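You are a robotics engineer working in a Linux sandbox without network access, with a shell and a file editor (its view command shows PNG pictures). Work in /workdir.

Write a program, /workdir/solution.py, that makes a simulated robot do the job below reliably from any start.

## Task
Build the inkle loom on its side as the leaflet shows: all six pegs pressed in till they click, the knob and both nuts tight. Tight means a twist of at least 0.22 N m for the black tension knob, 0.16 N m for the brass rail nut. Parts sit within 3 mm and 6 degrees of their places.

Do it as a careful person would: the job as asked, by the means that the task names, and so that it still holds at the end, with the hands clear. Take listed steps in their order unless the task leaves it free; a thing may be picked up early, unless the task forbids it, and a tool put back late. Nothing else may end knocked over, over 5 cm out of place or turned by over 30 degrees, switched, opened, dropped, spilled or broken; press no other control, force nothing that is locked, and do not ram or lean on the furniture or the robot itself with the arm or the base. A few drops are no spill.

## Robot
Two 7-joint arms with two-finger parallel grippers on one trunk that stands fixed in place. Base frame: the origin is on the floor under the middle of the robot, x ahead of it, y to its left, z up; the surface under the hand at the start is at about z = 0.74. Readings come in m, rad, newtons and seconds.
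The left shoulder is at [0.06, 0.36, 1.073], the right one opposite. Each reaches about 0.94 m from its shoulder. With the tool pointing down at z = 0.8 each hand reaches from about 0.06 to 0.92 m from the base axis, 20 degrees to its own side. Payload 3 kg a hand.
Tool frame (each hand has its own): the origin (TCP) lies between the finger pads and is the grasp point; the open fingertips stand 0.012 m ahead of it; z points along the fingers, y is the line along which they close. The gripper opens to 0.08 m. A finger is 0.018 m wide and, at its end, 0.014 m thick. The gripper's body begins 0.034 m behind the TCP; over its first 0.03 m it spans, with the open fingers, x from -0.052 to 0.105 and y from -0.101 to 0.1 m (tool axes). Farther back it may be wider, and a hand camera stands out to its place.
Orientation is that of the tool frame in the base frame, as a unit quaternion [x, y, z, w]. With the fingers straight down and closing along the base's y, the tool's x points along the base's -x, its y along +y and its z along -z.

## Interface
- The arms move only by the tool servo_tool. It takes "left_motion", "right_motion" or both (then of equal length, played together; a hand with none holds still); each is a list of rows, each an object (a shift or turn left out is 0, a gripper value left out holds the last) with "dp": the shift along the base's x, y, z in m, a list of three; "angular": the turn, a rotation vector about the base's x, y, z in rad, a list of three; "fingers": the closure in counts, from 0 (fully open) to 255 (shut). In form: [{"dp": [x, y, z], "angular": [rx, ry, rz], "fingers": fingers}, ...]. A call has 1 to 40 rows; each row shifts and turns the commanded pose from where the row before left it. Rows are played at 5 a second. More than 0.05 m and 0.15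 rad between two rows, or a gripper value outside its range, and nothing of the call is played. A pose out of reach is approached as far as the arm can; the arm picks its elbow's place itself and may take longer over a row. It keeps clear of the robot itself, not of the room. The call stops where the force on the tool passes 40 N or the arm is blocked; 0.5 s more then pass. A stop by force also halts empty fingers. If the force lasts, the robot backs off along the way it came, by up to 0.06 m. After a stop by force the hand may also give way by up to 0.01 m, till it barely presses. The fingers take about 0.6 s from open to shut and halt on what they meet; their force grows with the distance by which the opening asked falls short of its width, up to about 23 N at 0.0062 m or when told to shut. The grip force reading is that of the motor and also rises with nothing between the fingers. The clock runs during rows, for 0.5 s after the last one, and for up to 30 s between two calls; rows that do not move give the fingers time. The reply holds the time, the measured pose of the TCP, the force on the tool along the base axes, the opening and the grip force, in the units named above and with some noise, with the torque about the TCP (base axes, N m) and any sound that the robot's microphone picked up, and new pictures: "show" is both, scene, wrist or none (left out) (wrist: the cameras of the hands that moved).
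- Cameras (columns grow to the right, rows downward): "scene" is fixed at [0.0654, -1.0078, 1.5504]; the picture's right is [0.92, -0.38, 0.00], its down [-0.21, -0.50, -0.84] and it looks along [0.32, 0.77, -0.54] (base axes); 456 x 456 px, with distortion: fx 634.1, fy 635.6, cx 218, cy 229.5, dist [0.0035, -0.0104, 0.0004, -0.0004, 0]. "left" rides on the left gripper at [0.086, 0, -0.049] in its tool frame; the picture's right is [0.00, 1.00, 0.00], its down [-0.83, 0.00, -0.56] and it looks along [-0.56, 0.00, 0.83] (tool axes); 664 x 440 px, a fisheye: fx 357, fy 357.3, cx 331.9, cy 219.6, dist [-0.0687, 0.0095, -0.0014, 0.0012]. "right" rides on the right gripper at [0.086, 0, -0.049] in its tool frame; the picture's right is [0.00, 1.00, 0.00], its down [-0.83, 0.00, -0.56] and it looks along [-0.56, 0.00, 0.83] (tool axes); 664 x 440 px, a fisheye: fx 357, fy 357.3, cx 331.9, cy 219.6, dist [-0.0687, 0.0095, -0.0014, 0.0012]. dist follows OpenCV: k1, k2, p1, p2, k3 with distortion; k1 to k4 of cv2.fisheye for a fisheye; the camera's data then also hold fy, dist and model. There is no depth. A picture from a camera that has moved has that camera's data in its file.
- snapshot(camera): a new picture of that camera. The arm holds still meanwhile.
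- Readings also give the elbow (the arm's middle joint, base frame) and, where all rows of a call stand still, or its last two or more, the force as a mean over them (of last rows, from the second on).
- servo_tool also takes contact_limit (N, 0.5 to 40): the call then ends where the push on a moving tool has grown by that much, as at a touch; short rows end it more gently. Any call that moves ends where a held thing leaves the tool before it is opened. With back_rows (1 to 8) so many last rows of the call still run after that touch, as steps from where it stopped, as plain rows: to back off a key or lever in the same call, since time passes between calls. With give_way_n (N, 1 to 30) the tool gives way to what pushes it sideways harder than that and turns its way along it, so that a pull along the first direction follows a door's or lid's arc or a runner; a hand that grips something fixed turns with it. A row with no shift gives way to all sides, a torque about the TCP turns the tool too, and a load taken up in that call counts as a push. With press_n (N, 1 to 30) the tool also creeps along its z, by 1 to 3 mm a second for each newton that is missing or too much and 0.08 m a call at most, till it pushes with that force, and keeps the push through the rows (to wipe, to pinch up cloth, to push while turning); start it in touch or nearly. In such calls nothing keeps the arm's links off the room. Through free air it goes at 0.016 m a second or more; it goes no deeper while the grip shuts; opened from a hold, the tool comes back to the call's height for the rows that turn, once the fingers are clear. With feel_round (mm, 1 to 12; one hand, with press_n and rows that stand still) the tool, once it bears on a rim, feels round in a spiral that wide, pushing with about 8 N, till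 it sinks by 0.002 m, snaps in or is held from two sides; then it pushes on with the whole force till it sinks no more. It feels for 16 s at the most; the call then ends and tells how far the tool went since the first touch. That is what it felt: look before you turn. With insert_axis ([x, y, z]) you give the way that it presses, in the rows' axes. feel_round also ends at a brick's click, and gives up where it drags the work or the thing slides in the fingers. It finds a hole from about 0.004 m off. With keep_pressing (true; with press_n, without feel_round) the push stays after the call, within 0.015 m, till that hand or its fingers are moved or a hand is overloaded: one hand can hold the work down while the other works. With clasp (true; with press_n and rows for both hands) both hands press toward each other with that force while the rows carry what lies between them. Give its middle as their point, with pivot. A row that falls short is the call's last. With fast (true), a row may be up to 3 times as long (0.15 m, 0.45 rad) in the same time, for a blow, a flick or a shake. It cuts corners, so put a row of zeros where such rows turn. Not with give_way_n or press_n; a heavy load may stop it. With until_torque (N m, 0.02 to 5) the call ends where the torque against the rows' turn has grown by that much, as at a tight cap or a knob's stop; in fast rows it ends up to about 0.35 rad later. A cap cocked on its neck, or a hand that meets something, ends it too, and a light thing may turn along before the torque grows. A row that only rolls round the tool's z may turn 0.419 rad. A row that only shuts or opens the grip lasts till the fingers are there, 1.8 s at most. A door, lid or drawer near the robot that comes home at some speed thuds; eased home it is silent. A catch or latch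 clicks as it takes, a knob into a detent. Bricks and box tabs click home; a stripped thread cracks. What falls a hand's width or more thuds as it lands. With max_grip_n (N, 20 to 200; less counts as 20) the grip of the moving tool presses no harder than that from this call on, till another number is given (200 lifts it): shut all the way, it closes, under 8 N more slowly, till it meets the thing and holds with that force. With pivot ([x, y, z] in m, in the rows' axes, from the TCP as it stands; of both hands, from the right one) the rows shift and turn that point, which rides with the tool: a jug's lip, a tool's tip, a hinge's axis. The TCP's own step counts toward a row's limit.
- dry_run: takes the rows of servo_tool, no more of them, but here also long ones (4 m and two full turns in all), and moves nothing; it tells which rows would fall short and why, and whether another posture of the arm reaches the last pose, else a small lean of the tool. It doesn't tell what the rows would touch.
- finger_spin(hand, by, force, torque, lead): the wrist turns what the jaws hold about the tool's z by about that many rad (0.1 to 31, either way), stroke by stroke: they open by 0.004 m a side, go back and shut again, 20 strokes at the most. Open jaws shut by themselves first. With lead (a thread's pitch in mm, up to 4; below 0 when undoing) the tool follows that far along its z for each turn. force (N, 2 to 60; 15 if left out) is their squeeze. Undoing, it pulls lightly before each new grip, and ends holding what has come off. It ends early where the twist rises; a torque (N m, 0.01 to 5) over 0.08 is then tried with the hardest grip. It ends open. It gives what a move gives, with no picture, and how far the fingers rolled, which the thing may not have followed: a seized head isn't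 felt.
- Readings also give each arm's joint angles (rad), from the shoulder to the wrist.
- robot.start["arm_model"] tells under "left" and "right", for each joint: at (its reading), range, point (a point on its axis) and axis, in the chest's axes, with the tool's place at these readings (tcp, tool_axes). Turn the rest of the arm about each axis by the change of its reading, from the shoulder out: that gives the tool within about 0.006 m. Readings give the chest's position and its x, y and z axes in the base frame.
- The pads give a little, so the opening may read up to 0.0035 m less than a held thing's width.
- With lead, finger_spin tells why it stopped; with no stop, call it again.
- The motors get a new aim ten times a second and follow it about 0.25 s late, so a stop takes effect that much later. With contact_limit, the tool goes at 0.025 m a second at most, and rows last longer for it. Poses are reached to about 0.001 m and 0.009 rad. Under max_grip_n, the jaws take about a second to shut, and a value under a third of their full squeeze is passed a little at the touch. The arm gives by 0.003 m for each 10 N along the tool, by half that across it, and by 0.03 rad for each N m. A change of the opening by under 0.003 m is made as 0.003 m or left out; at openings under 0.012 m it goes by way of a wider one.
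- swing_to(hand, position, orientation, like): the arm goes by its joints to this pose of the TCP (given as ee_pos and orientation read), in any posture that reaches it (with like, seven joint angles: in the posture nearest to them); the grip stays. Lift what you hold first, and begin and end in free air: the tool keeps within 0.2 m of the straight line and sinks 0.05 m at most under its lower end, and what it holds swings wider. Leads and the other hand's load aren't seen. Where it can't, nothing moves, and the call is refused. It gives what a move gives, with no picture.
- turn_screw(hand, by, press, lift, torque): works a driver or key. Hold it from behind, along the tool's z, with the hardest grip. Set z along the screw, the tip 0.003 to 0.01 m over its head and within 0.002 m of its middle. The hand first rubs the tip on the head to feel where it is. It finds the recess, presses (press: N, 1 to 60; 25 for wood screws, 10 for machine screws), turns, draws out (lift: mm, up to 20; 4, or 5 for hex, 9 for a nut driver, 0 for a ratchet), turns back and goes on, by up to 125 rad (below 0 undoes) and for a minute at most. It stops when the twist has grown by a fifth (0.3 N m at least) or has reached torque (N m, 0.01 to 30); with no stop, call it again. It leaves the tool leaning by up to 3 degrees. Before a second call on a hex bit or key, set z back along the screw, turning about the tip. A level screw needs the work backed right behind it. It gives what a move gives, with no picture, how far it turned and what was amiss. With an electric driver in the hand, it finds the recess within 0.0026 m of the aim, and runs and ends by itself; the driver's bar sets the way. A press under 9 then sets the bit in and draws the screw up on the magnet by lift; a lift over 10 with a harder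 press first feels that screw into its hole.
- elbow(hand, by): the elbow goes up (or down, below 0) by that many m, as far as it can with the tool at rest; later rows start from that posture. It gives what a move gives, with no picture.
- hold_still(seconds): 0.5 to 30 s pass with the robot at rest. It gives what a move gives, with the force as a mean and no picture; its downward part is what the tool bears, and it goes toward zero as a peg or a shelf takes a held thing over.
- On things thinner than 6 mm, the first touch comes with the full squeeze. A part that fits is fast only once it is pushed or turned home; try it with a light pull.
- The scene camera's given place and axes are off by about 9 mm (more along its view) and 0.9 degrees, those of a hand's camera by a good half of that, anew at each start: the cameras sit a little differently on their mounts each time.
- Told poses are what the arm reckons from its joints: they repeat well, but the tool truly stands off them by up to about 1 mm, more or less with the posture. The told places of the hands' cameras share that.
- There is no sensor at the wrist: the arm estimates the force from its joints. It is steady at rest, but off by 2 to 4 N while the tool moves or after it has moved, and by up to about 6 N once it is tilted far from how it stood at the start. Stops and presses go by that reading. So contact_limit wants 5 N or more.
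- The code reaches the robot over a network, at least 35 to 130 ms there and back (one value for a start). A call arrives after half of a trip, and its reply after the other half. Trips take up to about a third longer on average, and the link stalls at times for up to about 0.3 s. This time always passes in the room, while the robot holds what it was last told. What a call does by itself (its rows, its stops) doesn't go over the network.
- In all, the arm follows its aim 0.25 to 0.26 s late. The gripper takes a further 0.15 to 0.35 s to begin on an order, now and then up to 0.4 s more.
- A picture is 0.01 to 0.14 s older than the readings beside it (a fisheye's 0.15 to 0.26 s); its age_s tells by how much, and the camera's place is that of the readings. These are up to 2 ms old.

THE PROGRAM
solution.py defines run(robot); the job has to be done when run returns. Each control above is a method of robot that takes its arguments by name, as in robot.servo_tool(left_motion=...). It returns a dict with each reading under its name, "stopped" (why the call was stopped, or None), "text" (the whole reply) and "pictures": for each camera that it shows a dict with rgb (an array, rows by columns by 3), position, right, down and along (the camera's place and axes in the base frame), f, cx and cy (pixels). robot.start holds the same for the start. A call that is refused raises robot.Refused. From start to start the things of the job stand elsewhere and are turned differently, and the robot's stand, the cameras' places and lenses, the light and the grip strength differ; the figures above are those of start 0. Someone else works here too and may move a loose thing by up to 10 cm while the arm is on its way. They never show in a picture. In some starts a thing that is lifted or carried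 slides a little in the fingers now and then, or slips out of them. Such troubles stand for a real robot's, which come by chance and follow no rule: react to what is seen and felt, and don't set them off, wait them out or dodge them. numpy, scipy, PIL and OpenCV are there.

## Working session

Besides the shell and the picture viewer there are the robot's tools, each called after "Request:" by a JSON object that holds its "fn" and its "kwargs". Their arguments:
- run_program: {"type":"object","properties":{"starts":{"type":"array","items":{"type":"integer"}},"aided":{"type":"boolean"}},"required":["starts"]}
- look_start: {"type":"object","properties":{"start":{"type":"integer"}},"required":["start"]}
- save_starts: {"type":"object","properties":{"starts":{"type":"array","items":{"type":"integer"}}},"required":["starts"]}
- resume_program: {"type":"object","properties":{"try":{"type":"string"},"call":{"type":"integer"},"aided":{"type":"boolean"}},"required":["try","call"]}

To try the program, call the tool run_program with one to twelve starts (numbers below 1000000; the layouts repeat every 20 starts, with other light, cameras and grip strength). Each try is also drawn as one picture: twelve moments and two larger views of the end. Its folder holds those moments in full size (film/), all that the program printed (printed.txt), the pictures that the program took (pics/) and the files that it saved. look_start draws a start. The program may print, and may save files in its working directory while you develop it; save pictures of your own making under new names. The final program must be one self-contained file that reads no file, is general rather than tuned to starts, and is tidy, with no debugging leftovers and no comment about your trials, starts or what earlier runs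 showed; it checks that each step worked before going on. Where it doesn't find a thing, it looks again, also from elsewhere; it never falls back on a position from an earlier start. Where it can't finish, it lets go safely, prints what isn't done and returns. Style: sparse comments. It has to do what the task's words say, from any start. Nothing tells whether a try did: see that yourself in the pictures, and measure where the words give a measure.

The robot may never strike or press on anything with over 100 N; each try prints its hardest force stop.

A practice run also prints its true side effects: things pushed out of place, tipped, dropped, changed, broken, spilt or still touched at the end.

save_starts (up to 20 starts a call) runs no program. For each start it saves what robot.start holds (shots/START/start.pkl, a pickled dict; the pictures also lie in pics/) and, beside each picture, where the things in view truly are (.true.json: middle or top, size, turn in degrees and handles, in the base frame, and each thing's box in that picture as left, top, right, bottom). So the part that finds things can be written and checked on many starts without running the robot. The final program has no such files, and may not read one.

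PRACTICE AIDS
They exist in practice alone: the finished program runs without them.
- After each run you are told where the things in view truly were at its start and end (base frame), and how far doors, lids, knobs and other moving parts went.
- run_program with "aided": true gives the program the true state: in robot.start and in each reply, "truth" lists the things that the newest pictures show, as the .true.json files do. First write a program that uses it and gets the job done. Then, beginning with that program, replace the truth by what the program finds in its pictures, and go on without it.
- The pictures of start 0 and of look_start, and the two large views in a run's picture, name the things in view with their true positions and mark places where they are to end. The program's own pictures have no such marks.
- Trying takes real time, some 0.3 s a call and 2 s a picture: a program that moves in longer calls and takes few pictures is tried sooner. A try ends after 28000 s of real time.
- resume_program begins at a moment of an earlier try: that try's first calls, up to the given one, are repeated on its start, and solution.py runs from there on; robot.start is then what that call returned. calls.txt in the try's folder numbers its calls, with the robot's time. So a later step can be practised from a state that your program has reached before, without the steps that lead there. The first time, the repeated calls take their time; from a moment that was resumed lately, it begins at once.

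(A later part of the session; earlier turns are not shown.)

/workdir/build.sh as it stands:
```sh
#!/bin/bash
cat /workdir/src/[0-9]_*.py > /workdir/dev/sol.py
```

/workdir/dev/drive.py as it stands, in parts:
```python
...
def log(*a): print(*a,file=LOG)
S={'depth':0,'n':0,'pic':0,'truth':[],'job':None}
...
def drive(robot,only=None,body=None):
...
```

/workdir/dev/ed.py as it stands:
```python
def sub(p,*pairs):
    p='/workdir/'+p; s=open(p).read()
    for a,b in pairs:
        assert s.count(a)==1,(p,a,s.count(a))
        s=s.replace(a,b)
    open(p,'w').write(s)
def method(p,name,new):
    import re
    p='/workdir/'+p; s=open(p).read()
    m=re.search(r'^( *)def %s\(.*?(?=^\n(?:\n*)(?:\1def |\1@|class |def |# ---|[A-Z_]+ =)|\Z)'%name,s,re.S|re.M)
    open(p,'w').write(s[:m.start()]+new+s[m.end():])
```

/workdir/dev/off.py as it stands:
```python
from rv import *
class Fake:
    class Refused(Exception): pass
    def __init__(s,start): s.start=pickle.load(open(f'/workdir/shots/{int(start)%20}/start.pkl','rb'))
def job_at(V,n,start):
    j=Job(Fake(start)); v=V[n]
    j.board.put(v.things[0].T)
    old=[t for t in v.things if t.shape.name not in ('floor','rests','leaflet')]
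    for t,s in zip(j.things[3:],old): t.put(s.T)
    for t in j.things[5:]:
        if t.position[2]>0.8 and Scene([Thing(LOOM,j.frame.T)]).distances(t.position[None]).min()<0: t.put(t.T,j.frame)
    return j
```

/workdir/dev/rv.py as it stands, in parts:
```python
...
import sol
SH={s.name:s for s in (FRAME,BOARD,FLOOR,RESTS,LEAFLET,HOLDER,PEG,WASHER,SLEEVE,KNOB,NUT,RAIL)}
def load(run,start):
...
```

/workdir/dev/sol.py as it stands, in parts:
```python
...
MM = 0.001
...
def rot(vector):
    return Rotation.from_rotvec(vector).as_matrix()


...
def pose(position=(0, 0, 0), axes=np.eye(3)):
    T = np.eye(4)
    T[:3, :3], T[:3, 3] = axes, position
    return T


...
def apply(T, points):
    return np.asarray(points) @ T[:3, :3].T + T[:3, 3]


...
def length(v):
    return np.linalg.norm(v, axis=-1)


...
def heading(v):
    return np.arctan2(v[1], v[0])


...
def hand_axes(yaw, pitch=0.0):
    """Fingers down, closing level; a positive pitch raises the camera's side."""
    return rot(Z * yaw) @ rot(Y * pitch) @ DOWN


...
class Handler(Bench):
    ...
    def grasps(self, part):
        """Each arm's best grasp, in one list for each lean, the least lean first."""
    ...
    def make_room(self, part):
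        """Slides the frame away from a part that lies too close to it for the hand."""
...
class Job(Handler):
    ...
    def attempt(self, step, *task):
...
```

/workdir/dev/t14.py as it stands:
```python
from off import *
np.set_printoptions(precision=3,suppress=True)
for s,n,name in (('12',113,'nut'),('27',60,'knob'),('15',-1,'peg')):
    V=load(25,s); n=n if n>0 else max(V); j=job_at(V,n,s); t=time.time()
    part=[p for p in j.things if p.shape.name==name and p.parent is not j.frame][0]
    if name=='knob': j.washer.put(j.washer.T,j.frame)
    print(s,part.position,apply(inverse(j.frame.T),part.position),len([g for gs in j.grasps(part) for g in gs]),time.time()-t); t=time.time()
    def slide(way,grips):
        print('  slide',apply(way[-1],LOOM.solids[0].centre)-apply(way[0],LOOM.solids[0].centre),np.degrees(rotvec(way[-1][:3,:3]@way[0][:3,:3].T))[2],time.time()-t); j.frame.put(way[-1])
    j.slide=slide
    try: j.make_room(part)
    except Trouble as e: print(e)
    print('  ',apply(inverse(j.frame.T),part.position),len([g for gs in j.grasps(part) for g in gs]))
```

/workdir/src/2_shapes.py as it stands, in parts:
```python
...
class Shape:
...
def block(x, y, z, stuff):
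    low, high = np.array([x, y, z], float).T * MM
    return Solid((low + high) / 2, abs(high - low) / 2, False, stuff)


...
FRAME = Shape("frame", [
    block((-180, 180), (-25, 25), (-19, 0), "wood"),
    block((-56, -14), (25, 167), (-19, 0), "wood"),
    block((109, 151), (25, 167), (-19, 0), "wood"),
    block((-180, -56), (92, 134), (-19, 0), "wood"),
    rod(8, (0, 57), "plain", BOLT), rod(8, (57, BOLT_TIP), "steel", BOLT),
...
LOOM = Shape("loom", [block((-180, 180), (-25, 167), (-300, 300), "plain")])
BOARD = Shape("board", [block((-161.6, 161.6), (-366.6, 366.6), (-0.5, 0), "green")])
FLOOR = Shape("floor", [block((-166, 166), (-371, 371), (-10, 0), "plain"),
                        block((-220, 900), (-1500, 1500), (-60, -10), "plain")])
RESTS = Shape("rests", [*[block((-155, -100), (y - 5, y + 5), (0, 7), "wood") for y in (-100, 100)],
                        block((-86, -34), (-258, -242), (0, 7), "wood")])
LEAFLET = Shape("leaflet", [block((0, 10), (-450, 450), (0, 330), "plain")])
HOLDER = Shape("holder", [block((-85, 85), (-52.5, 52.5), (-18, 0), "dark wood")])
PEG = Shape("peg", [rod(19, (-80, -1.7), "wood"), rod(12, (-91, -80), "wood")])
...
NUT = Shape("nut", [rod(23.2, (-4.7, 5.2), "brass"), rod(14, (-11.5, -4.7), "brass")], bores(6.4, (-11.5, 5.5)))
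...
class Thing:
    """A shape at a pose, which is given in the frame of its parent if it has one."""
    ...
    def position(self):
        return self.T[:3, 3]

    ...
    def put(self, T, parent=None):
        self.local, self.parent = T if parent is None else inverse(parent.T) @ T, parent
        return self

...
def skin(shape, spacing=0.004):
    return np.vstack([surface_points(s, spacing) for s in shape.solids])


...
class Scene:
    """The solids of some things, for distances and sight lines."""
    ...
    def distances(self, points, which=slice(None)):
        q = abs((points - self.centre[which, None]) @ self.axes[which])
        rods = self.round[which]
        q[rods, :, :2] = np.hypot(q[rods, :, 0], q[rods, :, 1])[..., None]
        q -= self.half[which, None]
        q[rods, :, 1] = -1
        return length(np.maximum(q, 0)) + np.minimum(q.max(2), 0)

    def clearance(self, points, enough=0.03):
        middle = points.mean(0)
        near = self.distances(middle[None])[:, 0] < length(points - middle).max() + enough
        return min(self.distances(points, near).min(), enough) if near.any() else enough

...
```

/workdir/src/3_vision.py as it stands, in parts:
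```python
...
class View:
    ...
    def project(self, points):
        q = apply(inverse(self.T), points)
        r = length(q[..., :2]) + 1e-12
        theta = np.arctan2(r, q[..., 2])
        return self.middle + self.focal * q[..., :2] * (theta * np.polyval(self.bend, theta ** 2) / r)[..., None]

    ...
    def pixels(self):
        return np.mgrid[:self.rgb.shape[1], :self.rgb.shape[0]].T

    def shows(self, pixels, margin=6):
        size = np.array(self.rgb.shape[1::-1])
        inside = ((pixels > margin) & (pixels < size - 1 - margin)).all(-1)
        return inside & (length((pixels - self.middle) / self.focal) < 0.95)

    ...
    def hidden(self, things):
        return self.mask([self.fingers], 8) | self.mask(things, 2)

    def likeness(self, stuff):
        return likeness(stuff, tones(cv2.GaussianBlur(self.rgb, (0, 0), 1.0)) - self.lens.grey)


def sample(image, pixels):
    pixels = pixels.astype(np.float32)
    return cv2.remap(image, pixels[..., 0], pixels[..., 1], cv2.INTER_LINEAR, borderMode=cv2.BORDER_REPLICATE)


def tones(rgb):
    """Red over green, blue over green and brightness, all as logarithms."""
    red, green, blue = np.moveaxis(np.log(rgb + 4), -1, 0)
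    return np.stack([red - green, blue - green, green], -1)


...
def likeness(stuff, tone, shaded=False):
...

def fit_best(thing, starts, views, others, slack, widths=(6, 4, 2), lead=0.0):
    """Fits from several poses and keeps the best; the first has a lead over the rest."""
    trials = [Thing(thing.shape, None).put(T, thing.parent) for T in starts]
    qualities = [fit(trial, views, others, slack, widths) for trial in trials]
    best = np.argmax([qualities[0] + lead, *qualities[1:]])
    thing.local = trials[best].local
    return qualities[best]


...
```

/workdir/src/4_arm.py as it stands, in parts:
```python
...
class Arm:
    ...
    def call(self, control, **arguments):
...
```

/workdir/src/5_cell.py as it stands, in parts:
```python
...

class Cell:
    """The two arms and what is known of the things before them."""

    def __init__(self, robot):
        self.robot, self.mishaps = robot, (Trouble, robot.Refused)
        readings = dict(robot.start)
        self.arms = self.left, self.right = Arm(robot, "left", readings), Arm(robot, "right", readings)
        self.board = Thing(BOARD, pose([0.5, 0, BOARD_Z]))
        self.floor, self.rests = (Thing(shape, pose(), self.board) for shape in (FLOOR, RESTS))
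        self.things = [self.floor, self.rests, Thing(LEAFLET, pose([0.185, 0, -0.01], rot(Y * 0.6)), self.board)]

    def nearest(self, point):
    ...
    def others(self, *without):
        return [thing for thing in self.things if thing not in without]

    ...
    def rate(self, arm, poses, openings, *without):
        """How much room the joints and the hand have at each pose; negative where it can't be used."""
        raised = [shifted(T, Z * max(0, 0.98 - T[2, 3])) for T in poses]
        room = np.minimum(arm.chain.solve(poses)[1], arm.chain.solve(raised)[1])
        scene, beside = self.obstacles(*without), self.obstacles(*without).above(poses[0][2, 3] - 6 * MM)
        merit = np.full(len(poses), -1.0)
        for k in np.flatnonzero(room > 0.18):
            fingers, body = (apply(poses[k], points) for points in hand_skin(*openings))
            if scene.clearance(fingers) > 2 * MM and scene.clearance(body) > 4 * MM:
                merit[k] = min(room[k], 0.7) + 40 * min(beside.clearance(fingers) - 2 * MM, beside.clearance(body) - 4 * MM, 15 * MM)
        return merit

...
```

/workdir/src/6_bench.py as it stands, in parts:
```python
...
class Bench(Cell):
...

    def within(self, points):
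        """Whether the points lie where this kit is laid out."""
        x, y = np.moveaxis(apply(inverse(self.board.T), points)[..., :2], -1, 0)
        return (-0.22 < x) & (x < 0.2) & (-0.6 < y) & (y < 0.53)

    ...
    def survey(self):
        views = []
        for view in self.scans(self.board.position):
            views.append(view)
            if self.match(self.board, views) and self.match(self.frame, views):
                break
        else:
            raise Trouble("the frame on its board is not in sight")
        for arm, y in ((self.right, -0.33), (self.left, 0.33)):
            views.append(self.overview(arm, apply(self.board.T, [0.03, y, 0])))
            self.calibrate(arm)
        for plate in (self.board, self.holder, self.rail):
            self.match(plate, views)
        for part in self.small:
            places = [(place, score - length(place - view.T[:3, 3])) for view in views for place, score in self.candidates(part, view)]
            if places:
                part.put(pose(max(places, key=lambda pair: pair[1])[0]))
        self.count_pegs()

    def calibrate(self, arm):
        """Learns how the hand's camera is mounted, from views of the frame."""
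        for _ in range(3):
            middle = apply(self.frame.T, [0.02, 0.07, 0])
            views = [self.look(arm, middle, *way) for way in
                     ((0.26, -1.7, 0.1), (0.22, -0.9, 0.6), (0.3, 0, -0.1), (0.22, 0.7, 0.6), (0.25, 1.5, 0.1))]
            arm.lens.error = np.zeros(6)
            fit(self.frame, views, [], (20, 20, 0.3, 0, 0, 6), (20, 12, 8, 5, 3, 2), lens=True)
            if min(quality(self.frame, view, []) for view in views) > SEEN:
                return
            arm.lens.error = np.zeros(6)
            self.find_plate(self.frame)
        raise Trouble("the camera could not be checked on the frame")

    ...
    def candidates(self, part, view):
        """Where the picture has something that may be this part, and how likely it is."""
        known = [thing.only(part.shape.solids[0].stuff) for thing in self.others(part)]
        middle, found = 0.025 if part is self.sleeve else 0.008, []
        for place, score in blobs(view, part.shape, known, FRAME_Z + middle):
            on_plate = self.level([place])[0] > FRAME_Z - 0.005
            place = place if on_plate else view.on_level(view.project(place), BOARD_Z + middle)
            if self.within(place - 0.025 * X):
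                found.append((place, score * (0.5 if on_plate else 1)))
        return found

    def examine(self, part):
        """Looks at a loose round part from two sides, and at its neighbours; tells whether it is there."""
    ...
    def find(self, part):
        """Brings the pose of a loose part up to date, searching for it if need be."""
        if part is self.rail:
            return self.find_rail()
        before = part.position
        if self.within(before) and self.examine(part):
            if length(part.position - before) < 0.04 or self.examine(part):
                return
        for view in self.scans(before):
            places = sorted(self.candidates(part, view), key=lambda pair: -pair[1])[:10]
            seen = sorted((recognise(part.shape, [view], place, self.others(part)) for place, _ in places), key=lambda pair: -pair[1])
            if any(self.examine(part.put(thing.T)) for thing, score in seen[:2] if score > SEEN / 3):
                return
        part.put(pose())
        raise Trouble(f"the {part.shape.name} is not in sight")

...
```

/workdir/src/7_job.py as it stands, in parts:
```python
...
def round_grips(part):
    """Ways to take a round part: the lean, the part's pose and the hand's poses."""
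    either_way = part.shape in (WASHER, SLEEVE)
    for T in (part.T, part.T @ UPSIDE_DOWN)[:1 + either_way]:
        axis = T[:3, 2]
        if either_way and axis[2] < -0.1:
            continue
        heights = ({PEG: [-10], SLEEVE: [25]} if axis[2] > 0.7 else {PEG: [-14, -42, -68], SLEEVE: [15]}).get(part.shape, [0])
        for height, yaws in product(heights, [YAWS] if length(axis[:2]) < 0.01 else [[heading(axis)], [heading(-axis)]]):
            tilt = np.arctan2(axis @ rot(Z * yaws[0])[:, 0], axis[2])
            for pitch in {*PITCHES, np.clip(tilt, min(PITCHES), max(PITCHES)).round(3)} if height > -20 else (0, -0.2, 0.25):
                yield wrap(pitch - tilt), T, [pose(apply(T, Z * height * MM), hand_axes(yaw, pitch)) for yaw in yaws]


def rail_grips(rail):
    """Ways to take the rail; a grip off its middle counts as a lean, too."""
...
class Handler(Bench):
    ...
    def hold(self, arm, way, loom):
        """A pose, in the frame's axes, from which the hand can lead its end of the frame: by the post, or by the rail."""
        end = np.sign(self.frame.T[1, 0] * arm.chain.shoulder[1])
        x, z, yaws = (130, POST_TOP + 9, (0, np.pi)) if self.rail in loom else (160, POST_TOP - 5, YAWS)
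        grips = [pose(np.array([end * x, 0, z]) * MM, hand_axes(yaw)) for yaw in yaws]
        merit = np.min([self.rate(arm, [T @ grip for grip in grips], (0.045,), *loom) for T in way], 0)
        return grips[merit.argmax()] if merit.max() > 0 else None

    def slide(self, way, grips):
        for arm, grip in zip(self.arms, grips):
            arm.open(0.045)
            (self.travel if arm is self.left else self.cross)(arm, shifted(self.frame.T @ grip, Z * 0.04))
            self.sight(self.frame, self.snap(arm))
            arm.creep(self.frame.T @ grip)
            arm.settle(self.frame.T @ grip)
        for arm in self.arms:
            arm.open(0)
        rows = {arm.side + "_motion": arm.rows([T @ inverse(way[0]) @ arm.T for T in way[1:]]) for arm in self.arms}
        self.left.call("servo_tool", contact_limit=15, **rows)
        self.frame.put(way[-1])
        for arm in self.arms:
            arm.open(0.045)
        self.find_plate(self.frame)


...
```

View /workdir/dev/a.png

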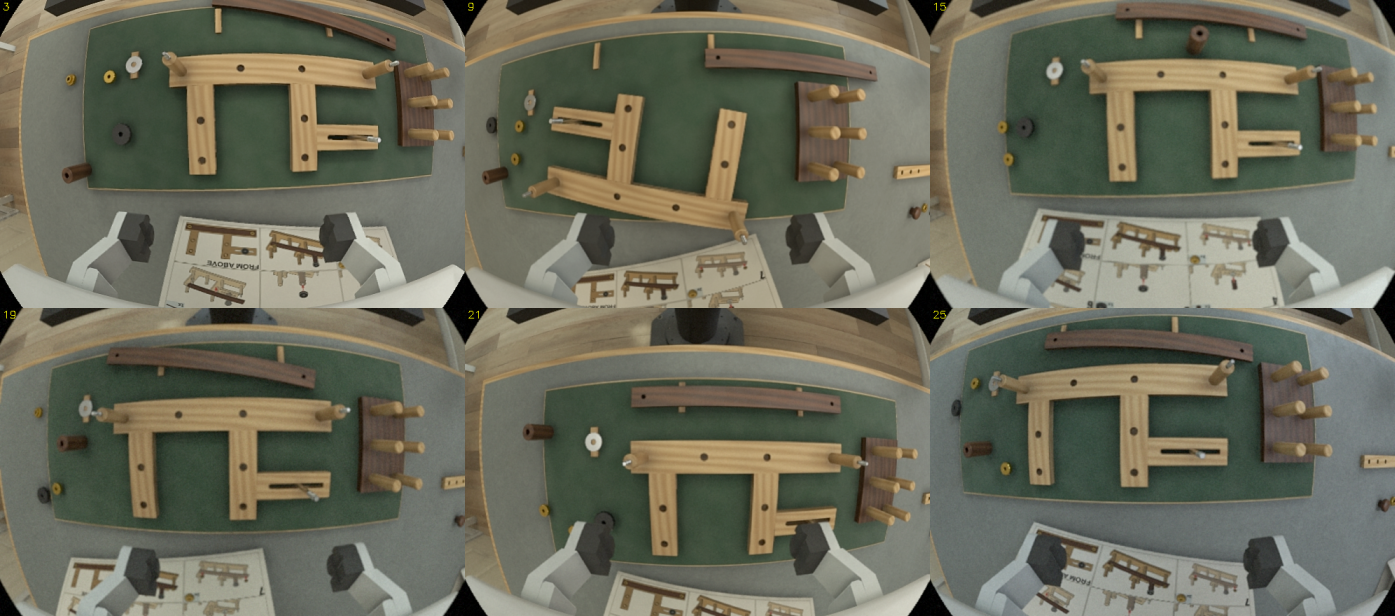

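```bash
cd /workdir && cat > /tmp/e3.py <<'EOF'
import sys; sys.path.insert(0,'/workdir/dev')
from ed import *
sub('src/2_shapes.py',
('''LEAFLET = Shape("leaflet", [block((0, 10), (-450, 450), (0, 330), "plain")])
''','''LEAFLET = Shape("leaflet", [block((-6, 10), (-220, 220), (0, 330), "plain")])
LEAFLET_ROOM = Shape("leaflet", [block((0, 10), (-450, 450), (0, 330), "plain")])
LEAFLET_LEAN = rot(Y * 0.62)
'''))
sub('src/5_cell.py',
('''        self.things = [self.floor, self.rests, Thing(LEAFLET, pose([0.185, 0, -0.01], rot(Y * 0.6)), self.board)]
''','''        self.leaflet = Thing(LEAFLET_ROOM, pose([0.185, 0, -0.01], LEAFLET_LEAN), self.board)
        self.things = [self.floor, self.rests, self.leaflet]
'''))
sub('src/3_vision.py',
('''def fit_best(''','''def find_sheet(views, poses):
    """Which pose of the leaflet has its lower rim lightest against the table, and by how much."""
    rim = [((0, y, 0), -Z) for y in np.arange(-0.18, 0.19, 0.03)]
    rim += [((0, side * 0.21, z), side * Y) for side in (-1, 1) for z in (0.02, 0.04, 0.06, 0.08)]
    pairs = np.array([[point + outward * 0.007 * sign for point, outward in rim] for sign in (-1, 1)])
    points = np.einsum("nij,skj->snki", poses[:, :3, :3], pairs) + poses[:, None, :3, 3]
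    total, count = 0, 1
    for view in views:
        light = cv2.morphologyEx(cv2.blur(tones(view.rgb)[..., 2], (3, 3)), cv2.MORPH_CLOSE, np.ones((9, 9)))
        free = np.float32(view.shows(view.pixels()) & ~view.hidden([]) & (view.likeness("green") < 0.3))
        inner, outer = view.project(points)
        seen = sample(free, inner) * sample(free, outer)
        total = total + (seen * np.clip(sample(light, inner) - sample(light, outer), -0.15, 0.15)).sum(1)
        count = count + seen.sum(1)
    contrast = total / (count + len(rim) / 2)
    return poses[contrast.argmax()], contrast.max()


def fit_best('''))
sub('src/6_bench.py',
('''    def within(self, points):''','''    def within(self, points, far=0.2):'''),
("(x < 0.2) & (-0.6","(x < far) & (-0.6"),
('''        for part in self.small:
            places =''','''        self.find_leaflet(views)
        for part in self.small:
            places ='''),
('''    def calibrate(self, arm):''','''    def find_leaflet(self, views):
        """Narrows the room that is left for the leaflet to where it stands, if that is clearly seen."""
        turns = [rot(Z * yaw) @ LEAFLET_LEAN for yaw in np.arange(-0.39, 0.4, 0.03)]
        poses = [pose([x, y, -0.01], turn) for x, y, turn in product(np.arange(0.18, 0.3, 0.006), np.arange(-0.16, 0.17, 0.01), turns)]
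        T, contrast = find_sheet(views, self.board.T @ poses)
        if contrast > 0.07:
            self.leaflet.put(T).shape = LEAFLET

    def calibrate(self, arm):'''),
('''for thing in self.others(part)]
        middle, found''','''for thing in self.others(part)] + [self.leaflet]
        middle, found'''),
("if self.within(place - 0.025 * X):","if self.within(place, 0.33):"),
("if self.within(before) and self.examine(part):","if self.within(before, 0.33) and self.examine(part):"),
)
sub('src/7_job.py',
("hand_axes(yaw)) for yaw in yaws]\n        merit = np.min([self.rate(arm, [T @ grip for grip in grips], (0.045,), *loom) for T in way], 0)\n        return grips[merit.argmax()] if merit.max() > 0 else None",
 """hand_axes(yaw, pitch)) for yaw in yaws]
            merit = np.min([self.rate(arm, [T @ grip for grip in grips], (0.045,), *loom) for T in way], 0)
            if merit.max() > 0:
                return grips[merit.argmax()]"""),
("        grips = [pose(np.array([end * x","        for pitch in (0, 0.25, -0.25):\n            grips = [pose(np.array([end * x"))
sub('dev/rv.py',("SH={s.name:s for s in (FRAME,BOARD,FLOOR,RESTS,LEAFLET,","SH={s.name:s for s in (FRAME,BOARD,FLOOR,RESTS,LEAFLET_ROOM,"))
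EOF
python3 /tmp/e3.py && ./build.sh && cat > dev/t16.py <<'EOF'
from off import *
import glob
np.set_printoptions(precision=1,suppress=True,linewidth=200)
f0=sol.find_sheet
def fs(v,p):
    r=f0(v,p); global C; C=r[1]; return r
sol.find_sheet=fs
ims=[]
for d in sorted(glob.glob('/workdir/runs/02[35]_start*')):
    run,s=int(d[14:17]),d.split('start')[1]; V=load(run,s); j=job_at(V,14,s); t=time.time()
    vs=[V[1],V[2],V[8]]; j.find_leaflet(vs)
    l=[x for v in V.values() for x in v.truth if x['name']=='loom leaflet'][0]
    a=np.radians(l['yaw']+90); foot=np.array(l['centre'][:2])-0.0965*np.array([np.cos(a),np.sin(a)])
    print(run,s,'%.3f'%C,(j.leaflet.position[:2]-foot)*1000,'%.1f'%np.degrees(heading(j.leaflet.T[:3,0])-a),'%.1f s'%(time.time()-t))
EOF
cd dev && python3 t16.py
```

```text
23 0 0.115 [ 1.  -5.9] -0.6 0.4 s
23 10 0.110 [-1.4 -1.6] -0.6 0.4 s
23 12 0.108 [1.8 3.9] 0.3 0.4 s
23 13 0.111 [ 3.8 -2.7] -1.6 0.4 s
23 15 0.114 [-0.6  4.8] -0.1 0.4 s
23 17 0.112 [5.1 0.7] -1.6 0.4 s
23 18 0.115 [-0.6 -7.1] 0.5 0.4 s
23 19 0.106 [ 1.7 -1.9] -1.1 0.4 s
23 3 0.107 [0.9 1.2] -0.9 0.4 s
23 9 0.103 [0.6 3.4] -0.7 0.4 s
25 12 0.107 [1.9 4. ] 0.3 0.4 s
25 13 0.111 [ 4.1 -2.6] -1.6 0.4 s
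25 15 0.114 [-0.5  4.9] -0.2 0.4 s
25 17 0.113 [4.5 1.3] -1.5 0.4 s
25 19 0.108 [ 1.6 -1.8] -1.1 0.4 s
25 21 0.103 [1.4 3.9] -1.6 0.4 s
25 24 0.105 [ 2.1 -5. ] 0.3 0.4 s
25 25 0.107 [ 0.8 -1.4] -1.1 0.3 s
25 27 0.112 [-1.5  0.9] 0.9 0.4 s
25 3 0.107 [0.9 0.6] -1.0 0.4 s
25 31 0.112 [ 0.3 -6.3] 0.9 0.4 s
25 9 0.102 [0.4 3.1] -0.7 0.4 s
```

```bash
cd /workdir && sed -i 's/block((-6, 10), (-220, 220)/block((-9, 10), (-220, 220)/' src/2_shapes.py && ./build.sh && cd dev && sed -i 's/j=job_at(V,n,s); t=time.time()/j=job_at(V,n,s); j.find_leaflet([V[1],V[2],V[8]]); t=time.time()/' t14.py && python3 t14.py && cat > t17.py <<'EOF'
from off import *
np.set_printoptions(precision=0,suppress=True,linewidth=200)
rng=np.random.default_rng(int(sys.argv[1])); res=[]
for run,s in [(23,'0'),(23,'10'),(23,'18'),(25,'13'),(25,'17'),(25,'19'),(25,'21'),(25,'3')][int(sys.argv[1])::2]:
    V=load(run,s); n=max(V); 
    for k in range(14):
        j=job_at(V,n,s); j.find_leaflet([V[1],V[2],V[8]]); j.washer.put(j.washer.T,j.frame); part=j.nuts[1]
        while True:
            p=rng.uniform([-0.21,-0.055],[0.21,0.195]); part.put(j.frame.T@pose([*p,-0.019+0.0115]))
            if Scene([j.frame,j.holder,j.rests]).clearance(apply(part.T,skin(NUT)))>0: break
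        t=time.time(); moves=[]
        def slide(way,grips): j.frame.put(way[-1]); moves.append(1)
        j.slide=slide
        box=lambda:Scene([Thing(LOOM,j.frame.T)]).distances(part.position[None]).min()*1000
        b0=box()
        try:
            for _ in range(2):
                if box()<45: j.make_room(part)
        except Trouble: pass
        ok=any(gs for gs in j.grasps(part)) if box()<60 else True
        print(s,p*1000,'%.0f -> %.0f'%(b0,box()),len(moves),ok,'%.0fs'%(time.time()-t),flush=True); res.append(ok)
print(np.mean(res))
EOF
(timeout 500 python3 t17.py 0 > /tmp/a0 & timeout 500 python3 t17.py 1 > /tmp/a1; wait); cat /tmp/a0 /tmp/a1 | grep -v True; cat /tmp/a0 /tmp/a1 | grep -c True
```

```text
12 [ 0.575 -0.24   0.761] [-0.185  0.044 -0.008] 0 4.820737361907959
  slide [0.02 0.12 0.  ] -4.2971834634811765 0.43575119972229004
   [-0.304  0.043 -0.008] 17
27 [ 0.443 -0.116  0.761] [ 0.185  0.059 -0.008] 0 4.392296075820923
  slide [0.05 0.04 0.  ] -8.594366926962353 1.2228128910064697
   [ 0.233  0.044 -0.008] 18
15 [0.642 0.203 0.762] [-0.136  0.245 -0.007] 6 4.051475286483765
  slide [0.   0.02 0.  ] 17.188733853924703 1.2200915813446045
   [-0.059  0.272 -0.007] 2
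0 [-84.  51.] -76 -> -59 1 False 8s
0 [48. 41.] -66 -> -36 1 False 6s
0 [79. 42.] -67 -> -33 1 False 6s
18 [-0. 51.] -76 -> -9 2 False 6s
17 [36. 84.] -83 -> -59 1 False 6s
17 [22. 93.] -74 -> -52 1 False 14s
21 [26. 90.] -77 -> -21 2 False 6s
21 [-128.   77.] -52 -> 9 1 False 7s
21 [33. 96.] -71 -> -19 2 False 5s
0.8392857142857143
13 [ 61. 125.] -42 -> -25 1 False 6s
19 [65. 53.] -78 -> -13 2 False 6s
19 [69. 59.] -84 -> -18 2 False 6s
19 [80. 70.] -95 -> -25 2 False 6s
3 [ 53. 118.] -49 -> -49 0 False 12s
3 [59. 40.] -65 -> -65 0 False 6s
3 [ 17. 138.] -29 -> -20 1 False 6s
0.875
96
```

```bash
cd /workdir && cat > /tmp/e4.py <<'EOF'
import sys; sys.path.insert(0,'/workdir/dev')
from ed import *
sub('src/5_cell.py',
("""            if scene.clearance(fingers) > 2 * MM and scene.clearance(body) > 4 * MM:
""","""            if all(scene.clearance(fingers + up) > 2 * MM and scene.clearance(body + up) > 4 * MM for up in WAY_DOWN):
"""),
("class Cell:","WAY_DOWN = np.outer([0, 0.03, 0.06], Z)\n\n\nclass Cell:"))
EOF
python3 /tmp/e4.py && ./build.sh && cat > solution.py <<'EOF'
import sys; sys.path.insert(0,'/workdir/dev')
from drive import *
def body(job):
    job.count_pegs=lambda:None
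    job.attempt(job.survey)
    fake=Thing(NUT,pose())
    s0=job.slide
    def slide(way,grips):
        log('PLAN',way[0][:3,3]*1000,np.degrees(heading(way[0][:3,0])),'->',way[-1][:3,3]*1000,np.degrees(heading(way[-1][:3,0])))
        S['loud']=1; s0(way,grips); S['loud']=0
        log('GOT',job.frame.position*1000,np.degrees(heading(job.frame.T[:3,0])))
    job.slide=slide
    for p in ([-0.185,0.05],[0.19,0.06]):
        try: job.make_room(fake.put(job.frame.T@pose([*p,-0.0075])))
        except Trouble as e: pass
def run(robot): drive(robot,body=body)
EOF
```

```text
(no output)
```

Request:
{"fn": "run_program", "kwargs": {"starts": [27,16,2], "aided": true}}

```text
start 27: the program ran to its end; ended at 180 s after 149 calls; force stops 0; side effects: none; picture: runs/026_start27/film.png
truly, at the start (base frame, m): loom frame middle [0.462, 0.067, 0.812], turned -91.0 degrees; steel loom washer middle [0.362, -0.181, 0.758], turned -91.0 degrees; dark tension sleeve middle [0.558, -0.207, 0.785], turned 148.0 degrees; dark side rail middle [0.296, 0.07, 0.763], turned -91.0 degrees; warp peg middle [0.382, 0.394, 0.801], turned -91.0 degrees; warp peg middle [0.381, 0.339, 0.801], turned -91.0 degrees; warp peg middle [0.442, 0.393, 0.801], turned -91.0 degrees; warp peg middle [0.441, 0.338, 0.801], turned -91.0 degrees; warp peg middle [0.502, 0.392, 0.801], turned -91.0 degrees; warp peg middle [0.501, 0.337, 0.801], turned -91.0 degrees; black tension knob middle [0.486, -0.183, 0.758], turned -71.0 degrees; brass rail nut middle [0.569, -0.151, 0.758], turned -87.0 degrees; brass rail nut middle [0.418, -0.318, 0.748], turned 56.0 degrees; warp peg holder middle [0.441, 0.365, 0.759], turned -91.0 degrees; loom leaflet middle [0.738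, 0.002, 0.873], turned -97.0 degrees; swift knob middle [0.64, 0.717, 0.757], turned -90.0 degrees
truly, at the end (base frame, m): loom frame middle [0.5, 0.032, 0.812], turned -116.0 degrees; steel loom washer middle [0.362, -0.181, 0.758], turned -91.0 degrees; dark tension sleeve middle [0.558, -0.207, 0.785], turned 148.0 degrees; dark side rail middle [0.296, 0.07, 0.763], turned -91.0 degrees; warp peg middle [0.382, 0.394, 0.801], turned -91.0 degrees; warp peg middle [0.381, 0.339, 0.801], turned -91.0 degrees; warp peg middle [0.442, 0.393, 0.801], turned -91.0 degrees; warp peg middle [0.441, 0.338, 0.801], turned -91.0 degrees; warp peg middle [0.502, 0.392, 0.801], turned -91.0 degrees; warp peg middle [0.501, 0.337, 0.801], turned -91.0 degrees; black tension knob middle [0.486, -0.183, 0.758], turned -71.0 degrees; brass rail nut middle [0.569, -0.151, 0.758], turned -87.0 degrees; brass rail nut middle [0.418, -0.318, 0.748], turned 56.0 degrees; green project board middle [0.426, 0.068, 0.748], turned -91.0 degrees; loom leaflet middle [0.738, 0.002, 0.873], turned -97.0 degrees; warp peg holder middle [0.441, 0.365, 0.759], turned -91.0 degrees

start 16: the program ran to its end; ended at 201 s after 159 calls; force stops 0; side effects: none; picture: runs/026_start16/film.png
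truly, at the start (base frame, m): loom frame middle [0.656, -0.002, 0.812], turned 81.0 degrees; steel loom washer middle [0.525, -0.273, 0.758], turned -90.0 degrees; dark tension sleeve middle [0.585, -0.338, 0.785], turned 107.0 degrees; dark side rail middle [0.468, 0.26, 0.758], turned 94.0 degrees; warp peg middle [0.535, 0.302, 0.801], turned -90.0 degrees; warp peg middle [0.535, 0.247, 0.801], turned -90.0 degrees; warp peg middle [0.595, 0.302, 0.801], turned -90.0 degrees; warp peg middle [0.595, 0.247, 0.801], turned -90.0 degrees; warp peg middle [0.655, 0.302, 0.801], turned -90.0 degrees; warp peg middle [0.655, 0.247, 0.801], turned -90.0 degrees; black tension knob middle [0.516, -0.372, 0.758], turned -70.0 degrees; brass rail nut middle [0.638, -0.365, 0.758], turned -56.0 degrees; brass rail nut middle [0.663, -0.416, 0.748], turned -116.0 degrees; green project board middle [0.585, -0.023, 0.748], turned -90.0 degrees; warp peg holder middle [0.595, 0.274, 0.759], turned -90.0 degrees; loom leaflet middle [0.909, 0.023, 0.873], turned -87.0 degrees
truly, at the end (base frame, m): loom frame middle [0.645, 0.0, 0.812], turned 85.0 degrees; steel loom washer middle [0.525, -0.273, 0.758], turned -90.0 degrees; dark tension sleeve middle [0.585, -0.338, 0.785], turned 107.0 degrees; dark side rail middle [0.468, 0.26, 0.758], turned 94.0 degrees; warp peg middle [0.535, 0.302, 0.801], turned -90.0 degrees; warp peg middle [0.535, 0.247, 0.801], turned -90.0 degrees; warp peg middle [0.595, 0.302, 0.801], turned -90.0 degrees; warp peg middle [0.595, 0.247, 0.801], turned -90.0 degrees; warp peg middle [0.655, 0.302, 0.801], turned -90.0 degrees; warp peg middle [0.655, 0.247, 0.801], turned -90.0 degrees; black tension knob middle [0.516, -0.372,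 0.758], turned -70.0 degrees; brass rail nut middle [0.638, -0.365, 0.758], turned -56.0 degrees; brass rail nut middle [0.663, -0.416, 0.748], turned -116.0 degrees; green project board middle [0.585, -0.023, 0.748], turned -90.0 degrees; loom leaflet middle [0.909, 0.023, 0.873], turned -87.0 degrees; warp peg holder middle [0.595, 0.275, 0.759], turned -90.0 degrees

start 2: the program ran to its end; ended at 195 s after 150 calls; force stops 0; side effects: none; picture: runs/026_start2/film.png
truly, at the start (base frame, m): loom frame middle [0.492, 0.011, 0.812], turned -78.0 degrees; steel loom washer middle [0.375, -0.223, 0.758], turned -90.0 degrees; dark tension sleeve middle [0.396, -0.336, 0.785], turned -175.0 degrees; dark side rail middle [0.272, 0.159, 0.76], turned 95.0 degrees; warp peg middle [0.385, 0.352, 0.801], turned -90.0 degrees; warp peg middle [0.385, 0.297, 0.801], turned -90.0 degrees; warp peg middle [0.445, 0.352, 0.801], turned -90.0 degrees; warp peg middle [0.445, 0.297, 0.801], turned -90.0 degrees; warp peg middle [0.505, 0.352, 0.801], turned -90.0 degrees; warp peg middle [0.505, 0.297, 0.801], turned -90.0 degrees; black tension knob middle [0.558, -0.295, 0.758], turned 124.0 degrees; brass rail nut middle [0.528, -0.37, 0.752], turned 3.0 degrees; brass rail nut middle [0.563, -0.224, 0.758], turned 22.0 degrees; warp peg holder middle [0.445, 0.324, 0.759], turned -90.0 degrees; loom leaflet middle [0.752, -0.083, 0.873], turned -91.0 degrees; green project board middle [0.435, 0.027, 0.748], turned -90.0 degrees
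truly, at the end (base frame, m): loom frame middle [0.477, 0.052, 0.812], turned -78.0 degrees; steel loom washer middle [0.375, -0.223, 0.758], turned -90.0 degrees; dark tension sleeve middle [0.396, -0.336, 0.785], turned -175.0 degrees; dark side rail middle [0.272, 0.159, 0.76], turned 95.0 degrees; warp peg middle [0.385, 0.352, 0.801], turned -90.0 degrees; warp peg middle [0.385, 0.297, 0.801], turned -90.0 degrees; warp peg middle [0.445, 0.352, 0.801], turned -90.0 degrees; warp peg middle [0.445, 0.297, 0.801], turned -90.0 degrees; warp peg middle [0.505, 0.352, 0.801], turned -90.0 degrees; warp peg middle [0.505, 0.297, 0.801], turned -90.0 degrees; black tension knob middle [0.558, -0.295, 0.758], turned 124.0 degrees; brass rail nut middle [0.528, -0.37, 0.752], turned 3.0 degrees; brass rail nut middle [0.563, -0.224, 0.758], turned 22.0 degrees; green project board middle [0.435, 0.027, 0.748], turned -90.0 degrees; warp peg holder middle [0.445, 0.325, 0.759], turned -90.0 degrees
```

```bash
cd /workdir && for s in 27 16 2; do echo == $s; grep "PLAN\|GOT\|TROUBLE\|DRY\|swing\|row " runs/026_start$s/log.txt | cut -c1-170; done; grep -A32 PLAN runs/026_start27/log.txt | head -40 | cut -c1-130; ls runs/026_start27/film
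```

```text
== 27
PLAN [390.7  68.9 769.2] -90.831382940725 -> [438.2  59.6 769.2] -116.61448372161205
GOT [437.6  59.5 769.1] -116.53674704560724
PLAN [437.6  59.5 769.1] -116.53674704560724 -> [412.1 124.6 769.1] -103.6451966551637
   #137 servo_tool left [505.  208.3 844.1] F [0.5, 0.5, 0.5] Tz -0.11 w 0.0189 stopped in row 4 (right hand): touch
GOT [434.9  63.4 769. ] -115.4750309616417
== 16
PLAN [725.5 -11.9 768.4] 80.73842585075491 -> [736.4  58.7 768.4] 89.33279277771724
GOT [736.9  58.4 769.3] 89.3248519621958
PLAN [736.9  58.4 769.3] 89.3248519621958 -> [716.6  -6.9 769.3] 85.02766849871462
GOT [715.2  -6.1 769.3] 84.85400641690812
== 2
PLAN [421.4  -3.3 769. ] -78.40358893592737 -> [441.4 -63.3 769. ] -78.40358893592737
   #101 servo_tool left [395.6 134.9 843.9] F [-1.1, -0.3, 0.2] Tz 0.08 w 0.0187 stopped in row 11 (right hand): touch
GOT [427.5 -22.6 769. ] -78.32947378951589
PLAN [427.5 -22.6 769. ] -78.32947378951589 -> [407.5  37.4 769. ] -78.32947378951589
GOT [406.7  37.  768.9] -78.16674821510136
PLAN [390.7  68.9 769.2] -90.831382940725 -> [438.2  59.6 769.2] -116.61448372161205
 slide [#75 p13 t80]
   #76 servo_tool left [434.7  18.7 931.3] F [0.0, 1.1, 1.5] Tz 0.09 w 0.045 
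   #78 servo_tool left [393.3 228.1 910.4] F [0.0, -0.6, 1.2] Tz -0.04 w 0.045 
   #79 servo_tool left [392.9 228.9 884.1] F [0.2, 0.0, 1.0] Tz 0.16 w 0.045 
   #80 hold_still right [ 359.2 -640.9 1029.2] F [0.2, 0.1, 0.0] Tz 0.04 w 0.0801 
  fit frame q0.84 moved [ 0.4 -0.3 -0.5] turn [ 0. -0. -0.] err[ 0.   0.5 -0.7] tilt 0.0/0 p14
   #82 servo_tool left [394.  228.3 843.6] F [-0.6, 0.2, 1.3] Tz 0.2 w 0.045 
   #83 servo_tool left [393.8 228.4 843.6] F [0.0, 0.5, 1.6] Tz 0.21 w 0.045 
   #84 servo_tool left [392.8 228.3 844.6] F [1.7, 0.2, 1.6] Tz 0.11 w 0.045 
   #85 servo_tool left [392.7 228.1 843.5] F [0.8, 0.1, 2.0] Tz 0.07 w 0.045 
   #86 servo_tool left [393.9 228.9 843.5] F [-1.1, -0.1, 2.0] Tz 0.06 w 0.045 
   #87 servo_tool left [392.7 228.6 843.3] F [-0.2, 0.2, 0.8] Tz 0.09 w 0.045 
   #88 servo_tool left [393.9 228.8 844.5] F [0.6, 0.0, 1.0] Tz 0.01 w 0.045 
   #89 servo_tool right [ 359.2 -640.9 1029.3] F [0.0, 0.0, -0.1] Tz 0.07 w 0.045 
   #91 servo_tool right [388.8 -91.9 908.1] F [-1.6, -0.1, 0.5] Tz 0.08 w 0.045 
   #92 servo_tool right [388.8 -91.3 883.2] F [-1.5, -1.9, -0.4] Tz 0.27 w 0.045 
   #93 hold_still right [388.9 -91.1 883.4] F [-1.3, -1.8, -0.2] Tz 0.27 w 0.045 
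  fit frame q0.85 moved [ 0.2 -0.3  0.1] turn [ 0.   0.  -0.2] err[ 0.2 -0.1 -0.6] tilt 0.0/0 p15
   #95 servo_tool right [388.3 -92.7 844.5] F [-1.4, -1.5, -0.4] Tz -0.05 w 0.045 
   #96 servo_tool right [388.1 -91.5 844. ] F [-1.8, -1.9, -0.3] Tz -0.01 w 0.045 
   #97 servo_tool right [388.  -91.5 844. ] F [-1.6, -1.7, -0.9] Tz -0.02 w 0.045 
   #98 servo_tool right [388.1 -91.6 843.9] F [-1.9, -1.5, -1.1] Tz -0.03 w 0.045 
   #99 servo_tool left [393.9 228.9 844.4] F [0.5, 0.6, 1.5] Tz 0.03 w 0.0189 
   #100 servo_tool right [388.7 -91.5 843.3] F [-1.8, -1.5, -1.7] Tz -0.09 w 0.0189 
   #101 servo_tool left [510.8 202.  843.7] F [-2.6, -0.6, 1.2] Tz -0.09 w 0.0189 
   #102 servo_tool left [510.9 202.  843.7] F [-1.0, -0.3, 1.0] Tz -0.04 w 0.0447 
   #103 servo_tool right [366.6 -84.  843.4] F [-1.7, -0.8, -0.7] Tz -0.12 w 0.0447 
  find_plate frame [#103 p15 t122]
    #104 servo_tool right [366.8 -84.6 912.6] F [-1.1, -1.1, -1.3] Tz 0.02 w 0.0447 
    #106 servo_tool right [ 360.  -639.6 1029.7] F [-1.3, -2.0, -1.1] Tz 0.03 w 0.0447 
    #107 servo_tool right [ 360.  -640.5 1029.9] F [-1.7, -1.5, -0.9] Tz 0.04 w 0.0447 
    #108 servo_tool left [511.  202.  910.8] F [1.3, 0.5, 0.7] Tz -0.07 w 0.0447 
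--
PLAN [437.6  59.5 769.1] -116.53674704560724 -> [412.1 124.6 769.1] -103.6451966551637
 slide [#113 p16 t135]
   #114 servo_tool left [ 469.    67.7 1063.2] F [0.5, 0.7, 0.4] Tz 0.21 w 0.0447 
   #116 servo_tool left [509.1 202.4 911.8] F [0.2, 0.3, 0.7] Tz 0.02 w 0.0447 
   #117 servo_tool left [509.4 202.8 884.5] F [0.9, 0.3, 1.2] Tz -0.04 w 0.0447 
   #118 hold_still right [ 360.  -640.5 1029.9] F [-1.9, -1.2, 1.3] Tz 0.06 w 0.0447 
00_0s.png
01_12s.png
02_29s.png
03_40s.png
04_58s.png
05_70s.png
06_93s.png
07_103s.png
08_128s.png
09_143s.png
10_168s.png
11_180s.png
```

View /workdir/runs/026_start27/film.png

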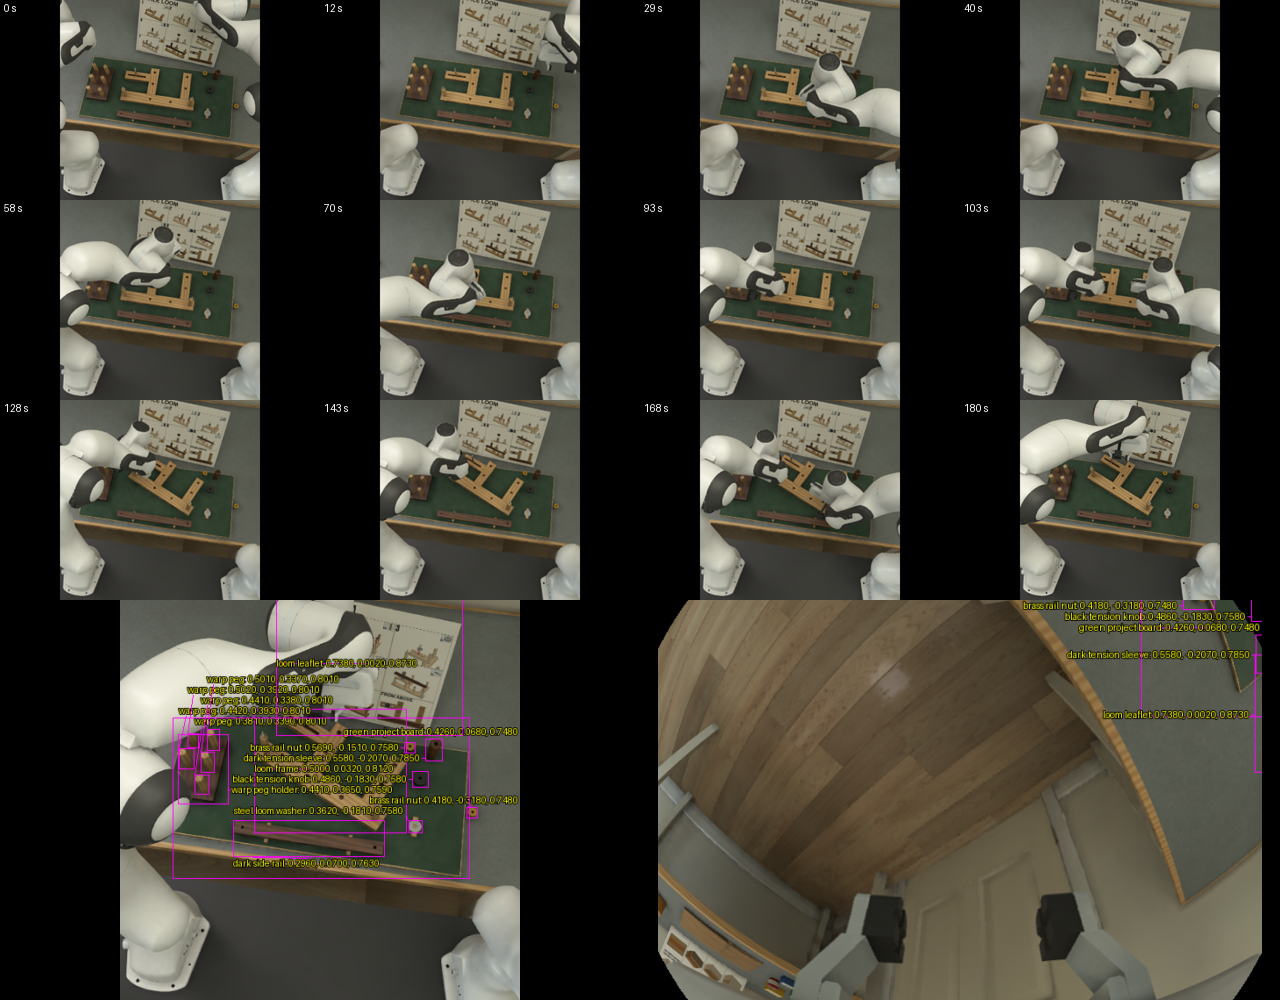

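```bash
cd /workdir && cat > /tmp/e5.py <<'EOF'
import sys; sys.path.insert(0,'/workdir/dev')
from ed import *
sub('src/7_job.py',
("""        self.left.call("servo_tool", contact_limit=15, **rows)
        self.frame.put(way[-1])
""","""        self.left.call("servo_tool", contact_limit=25, **rows)
        self.frame.put(min(way, key=lambda T: length((T @ grips[0] - self.left.T)[:3, 3])))
"""))
EOF
python3 /tmp/e5.py && ./build.sh && cat > solution.py <<'EOF'
import sys; sys.path.insert(0,'/workdir/dev')
from drive import *
def run(robot): drive(robot)
EOF
```

```text
(no output)
```

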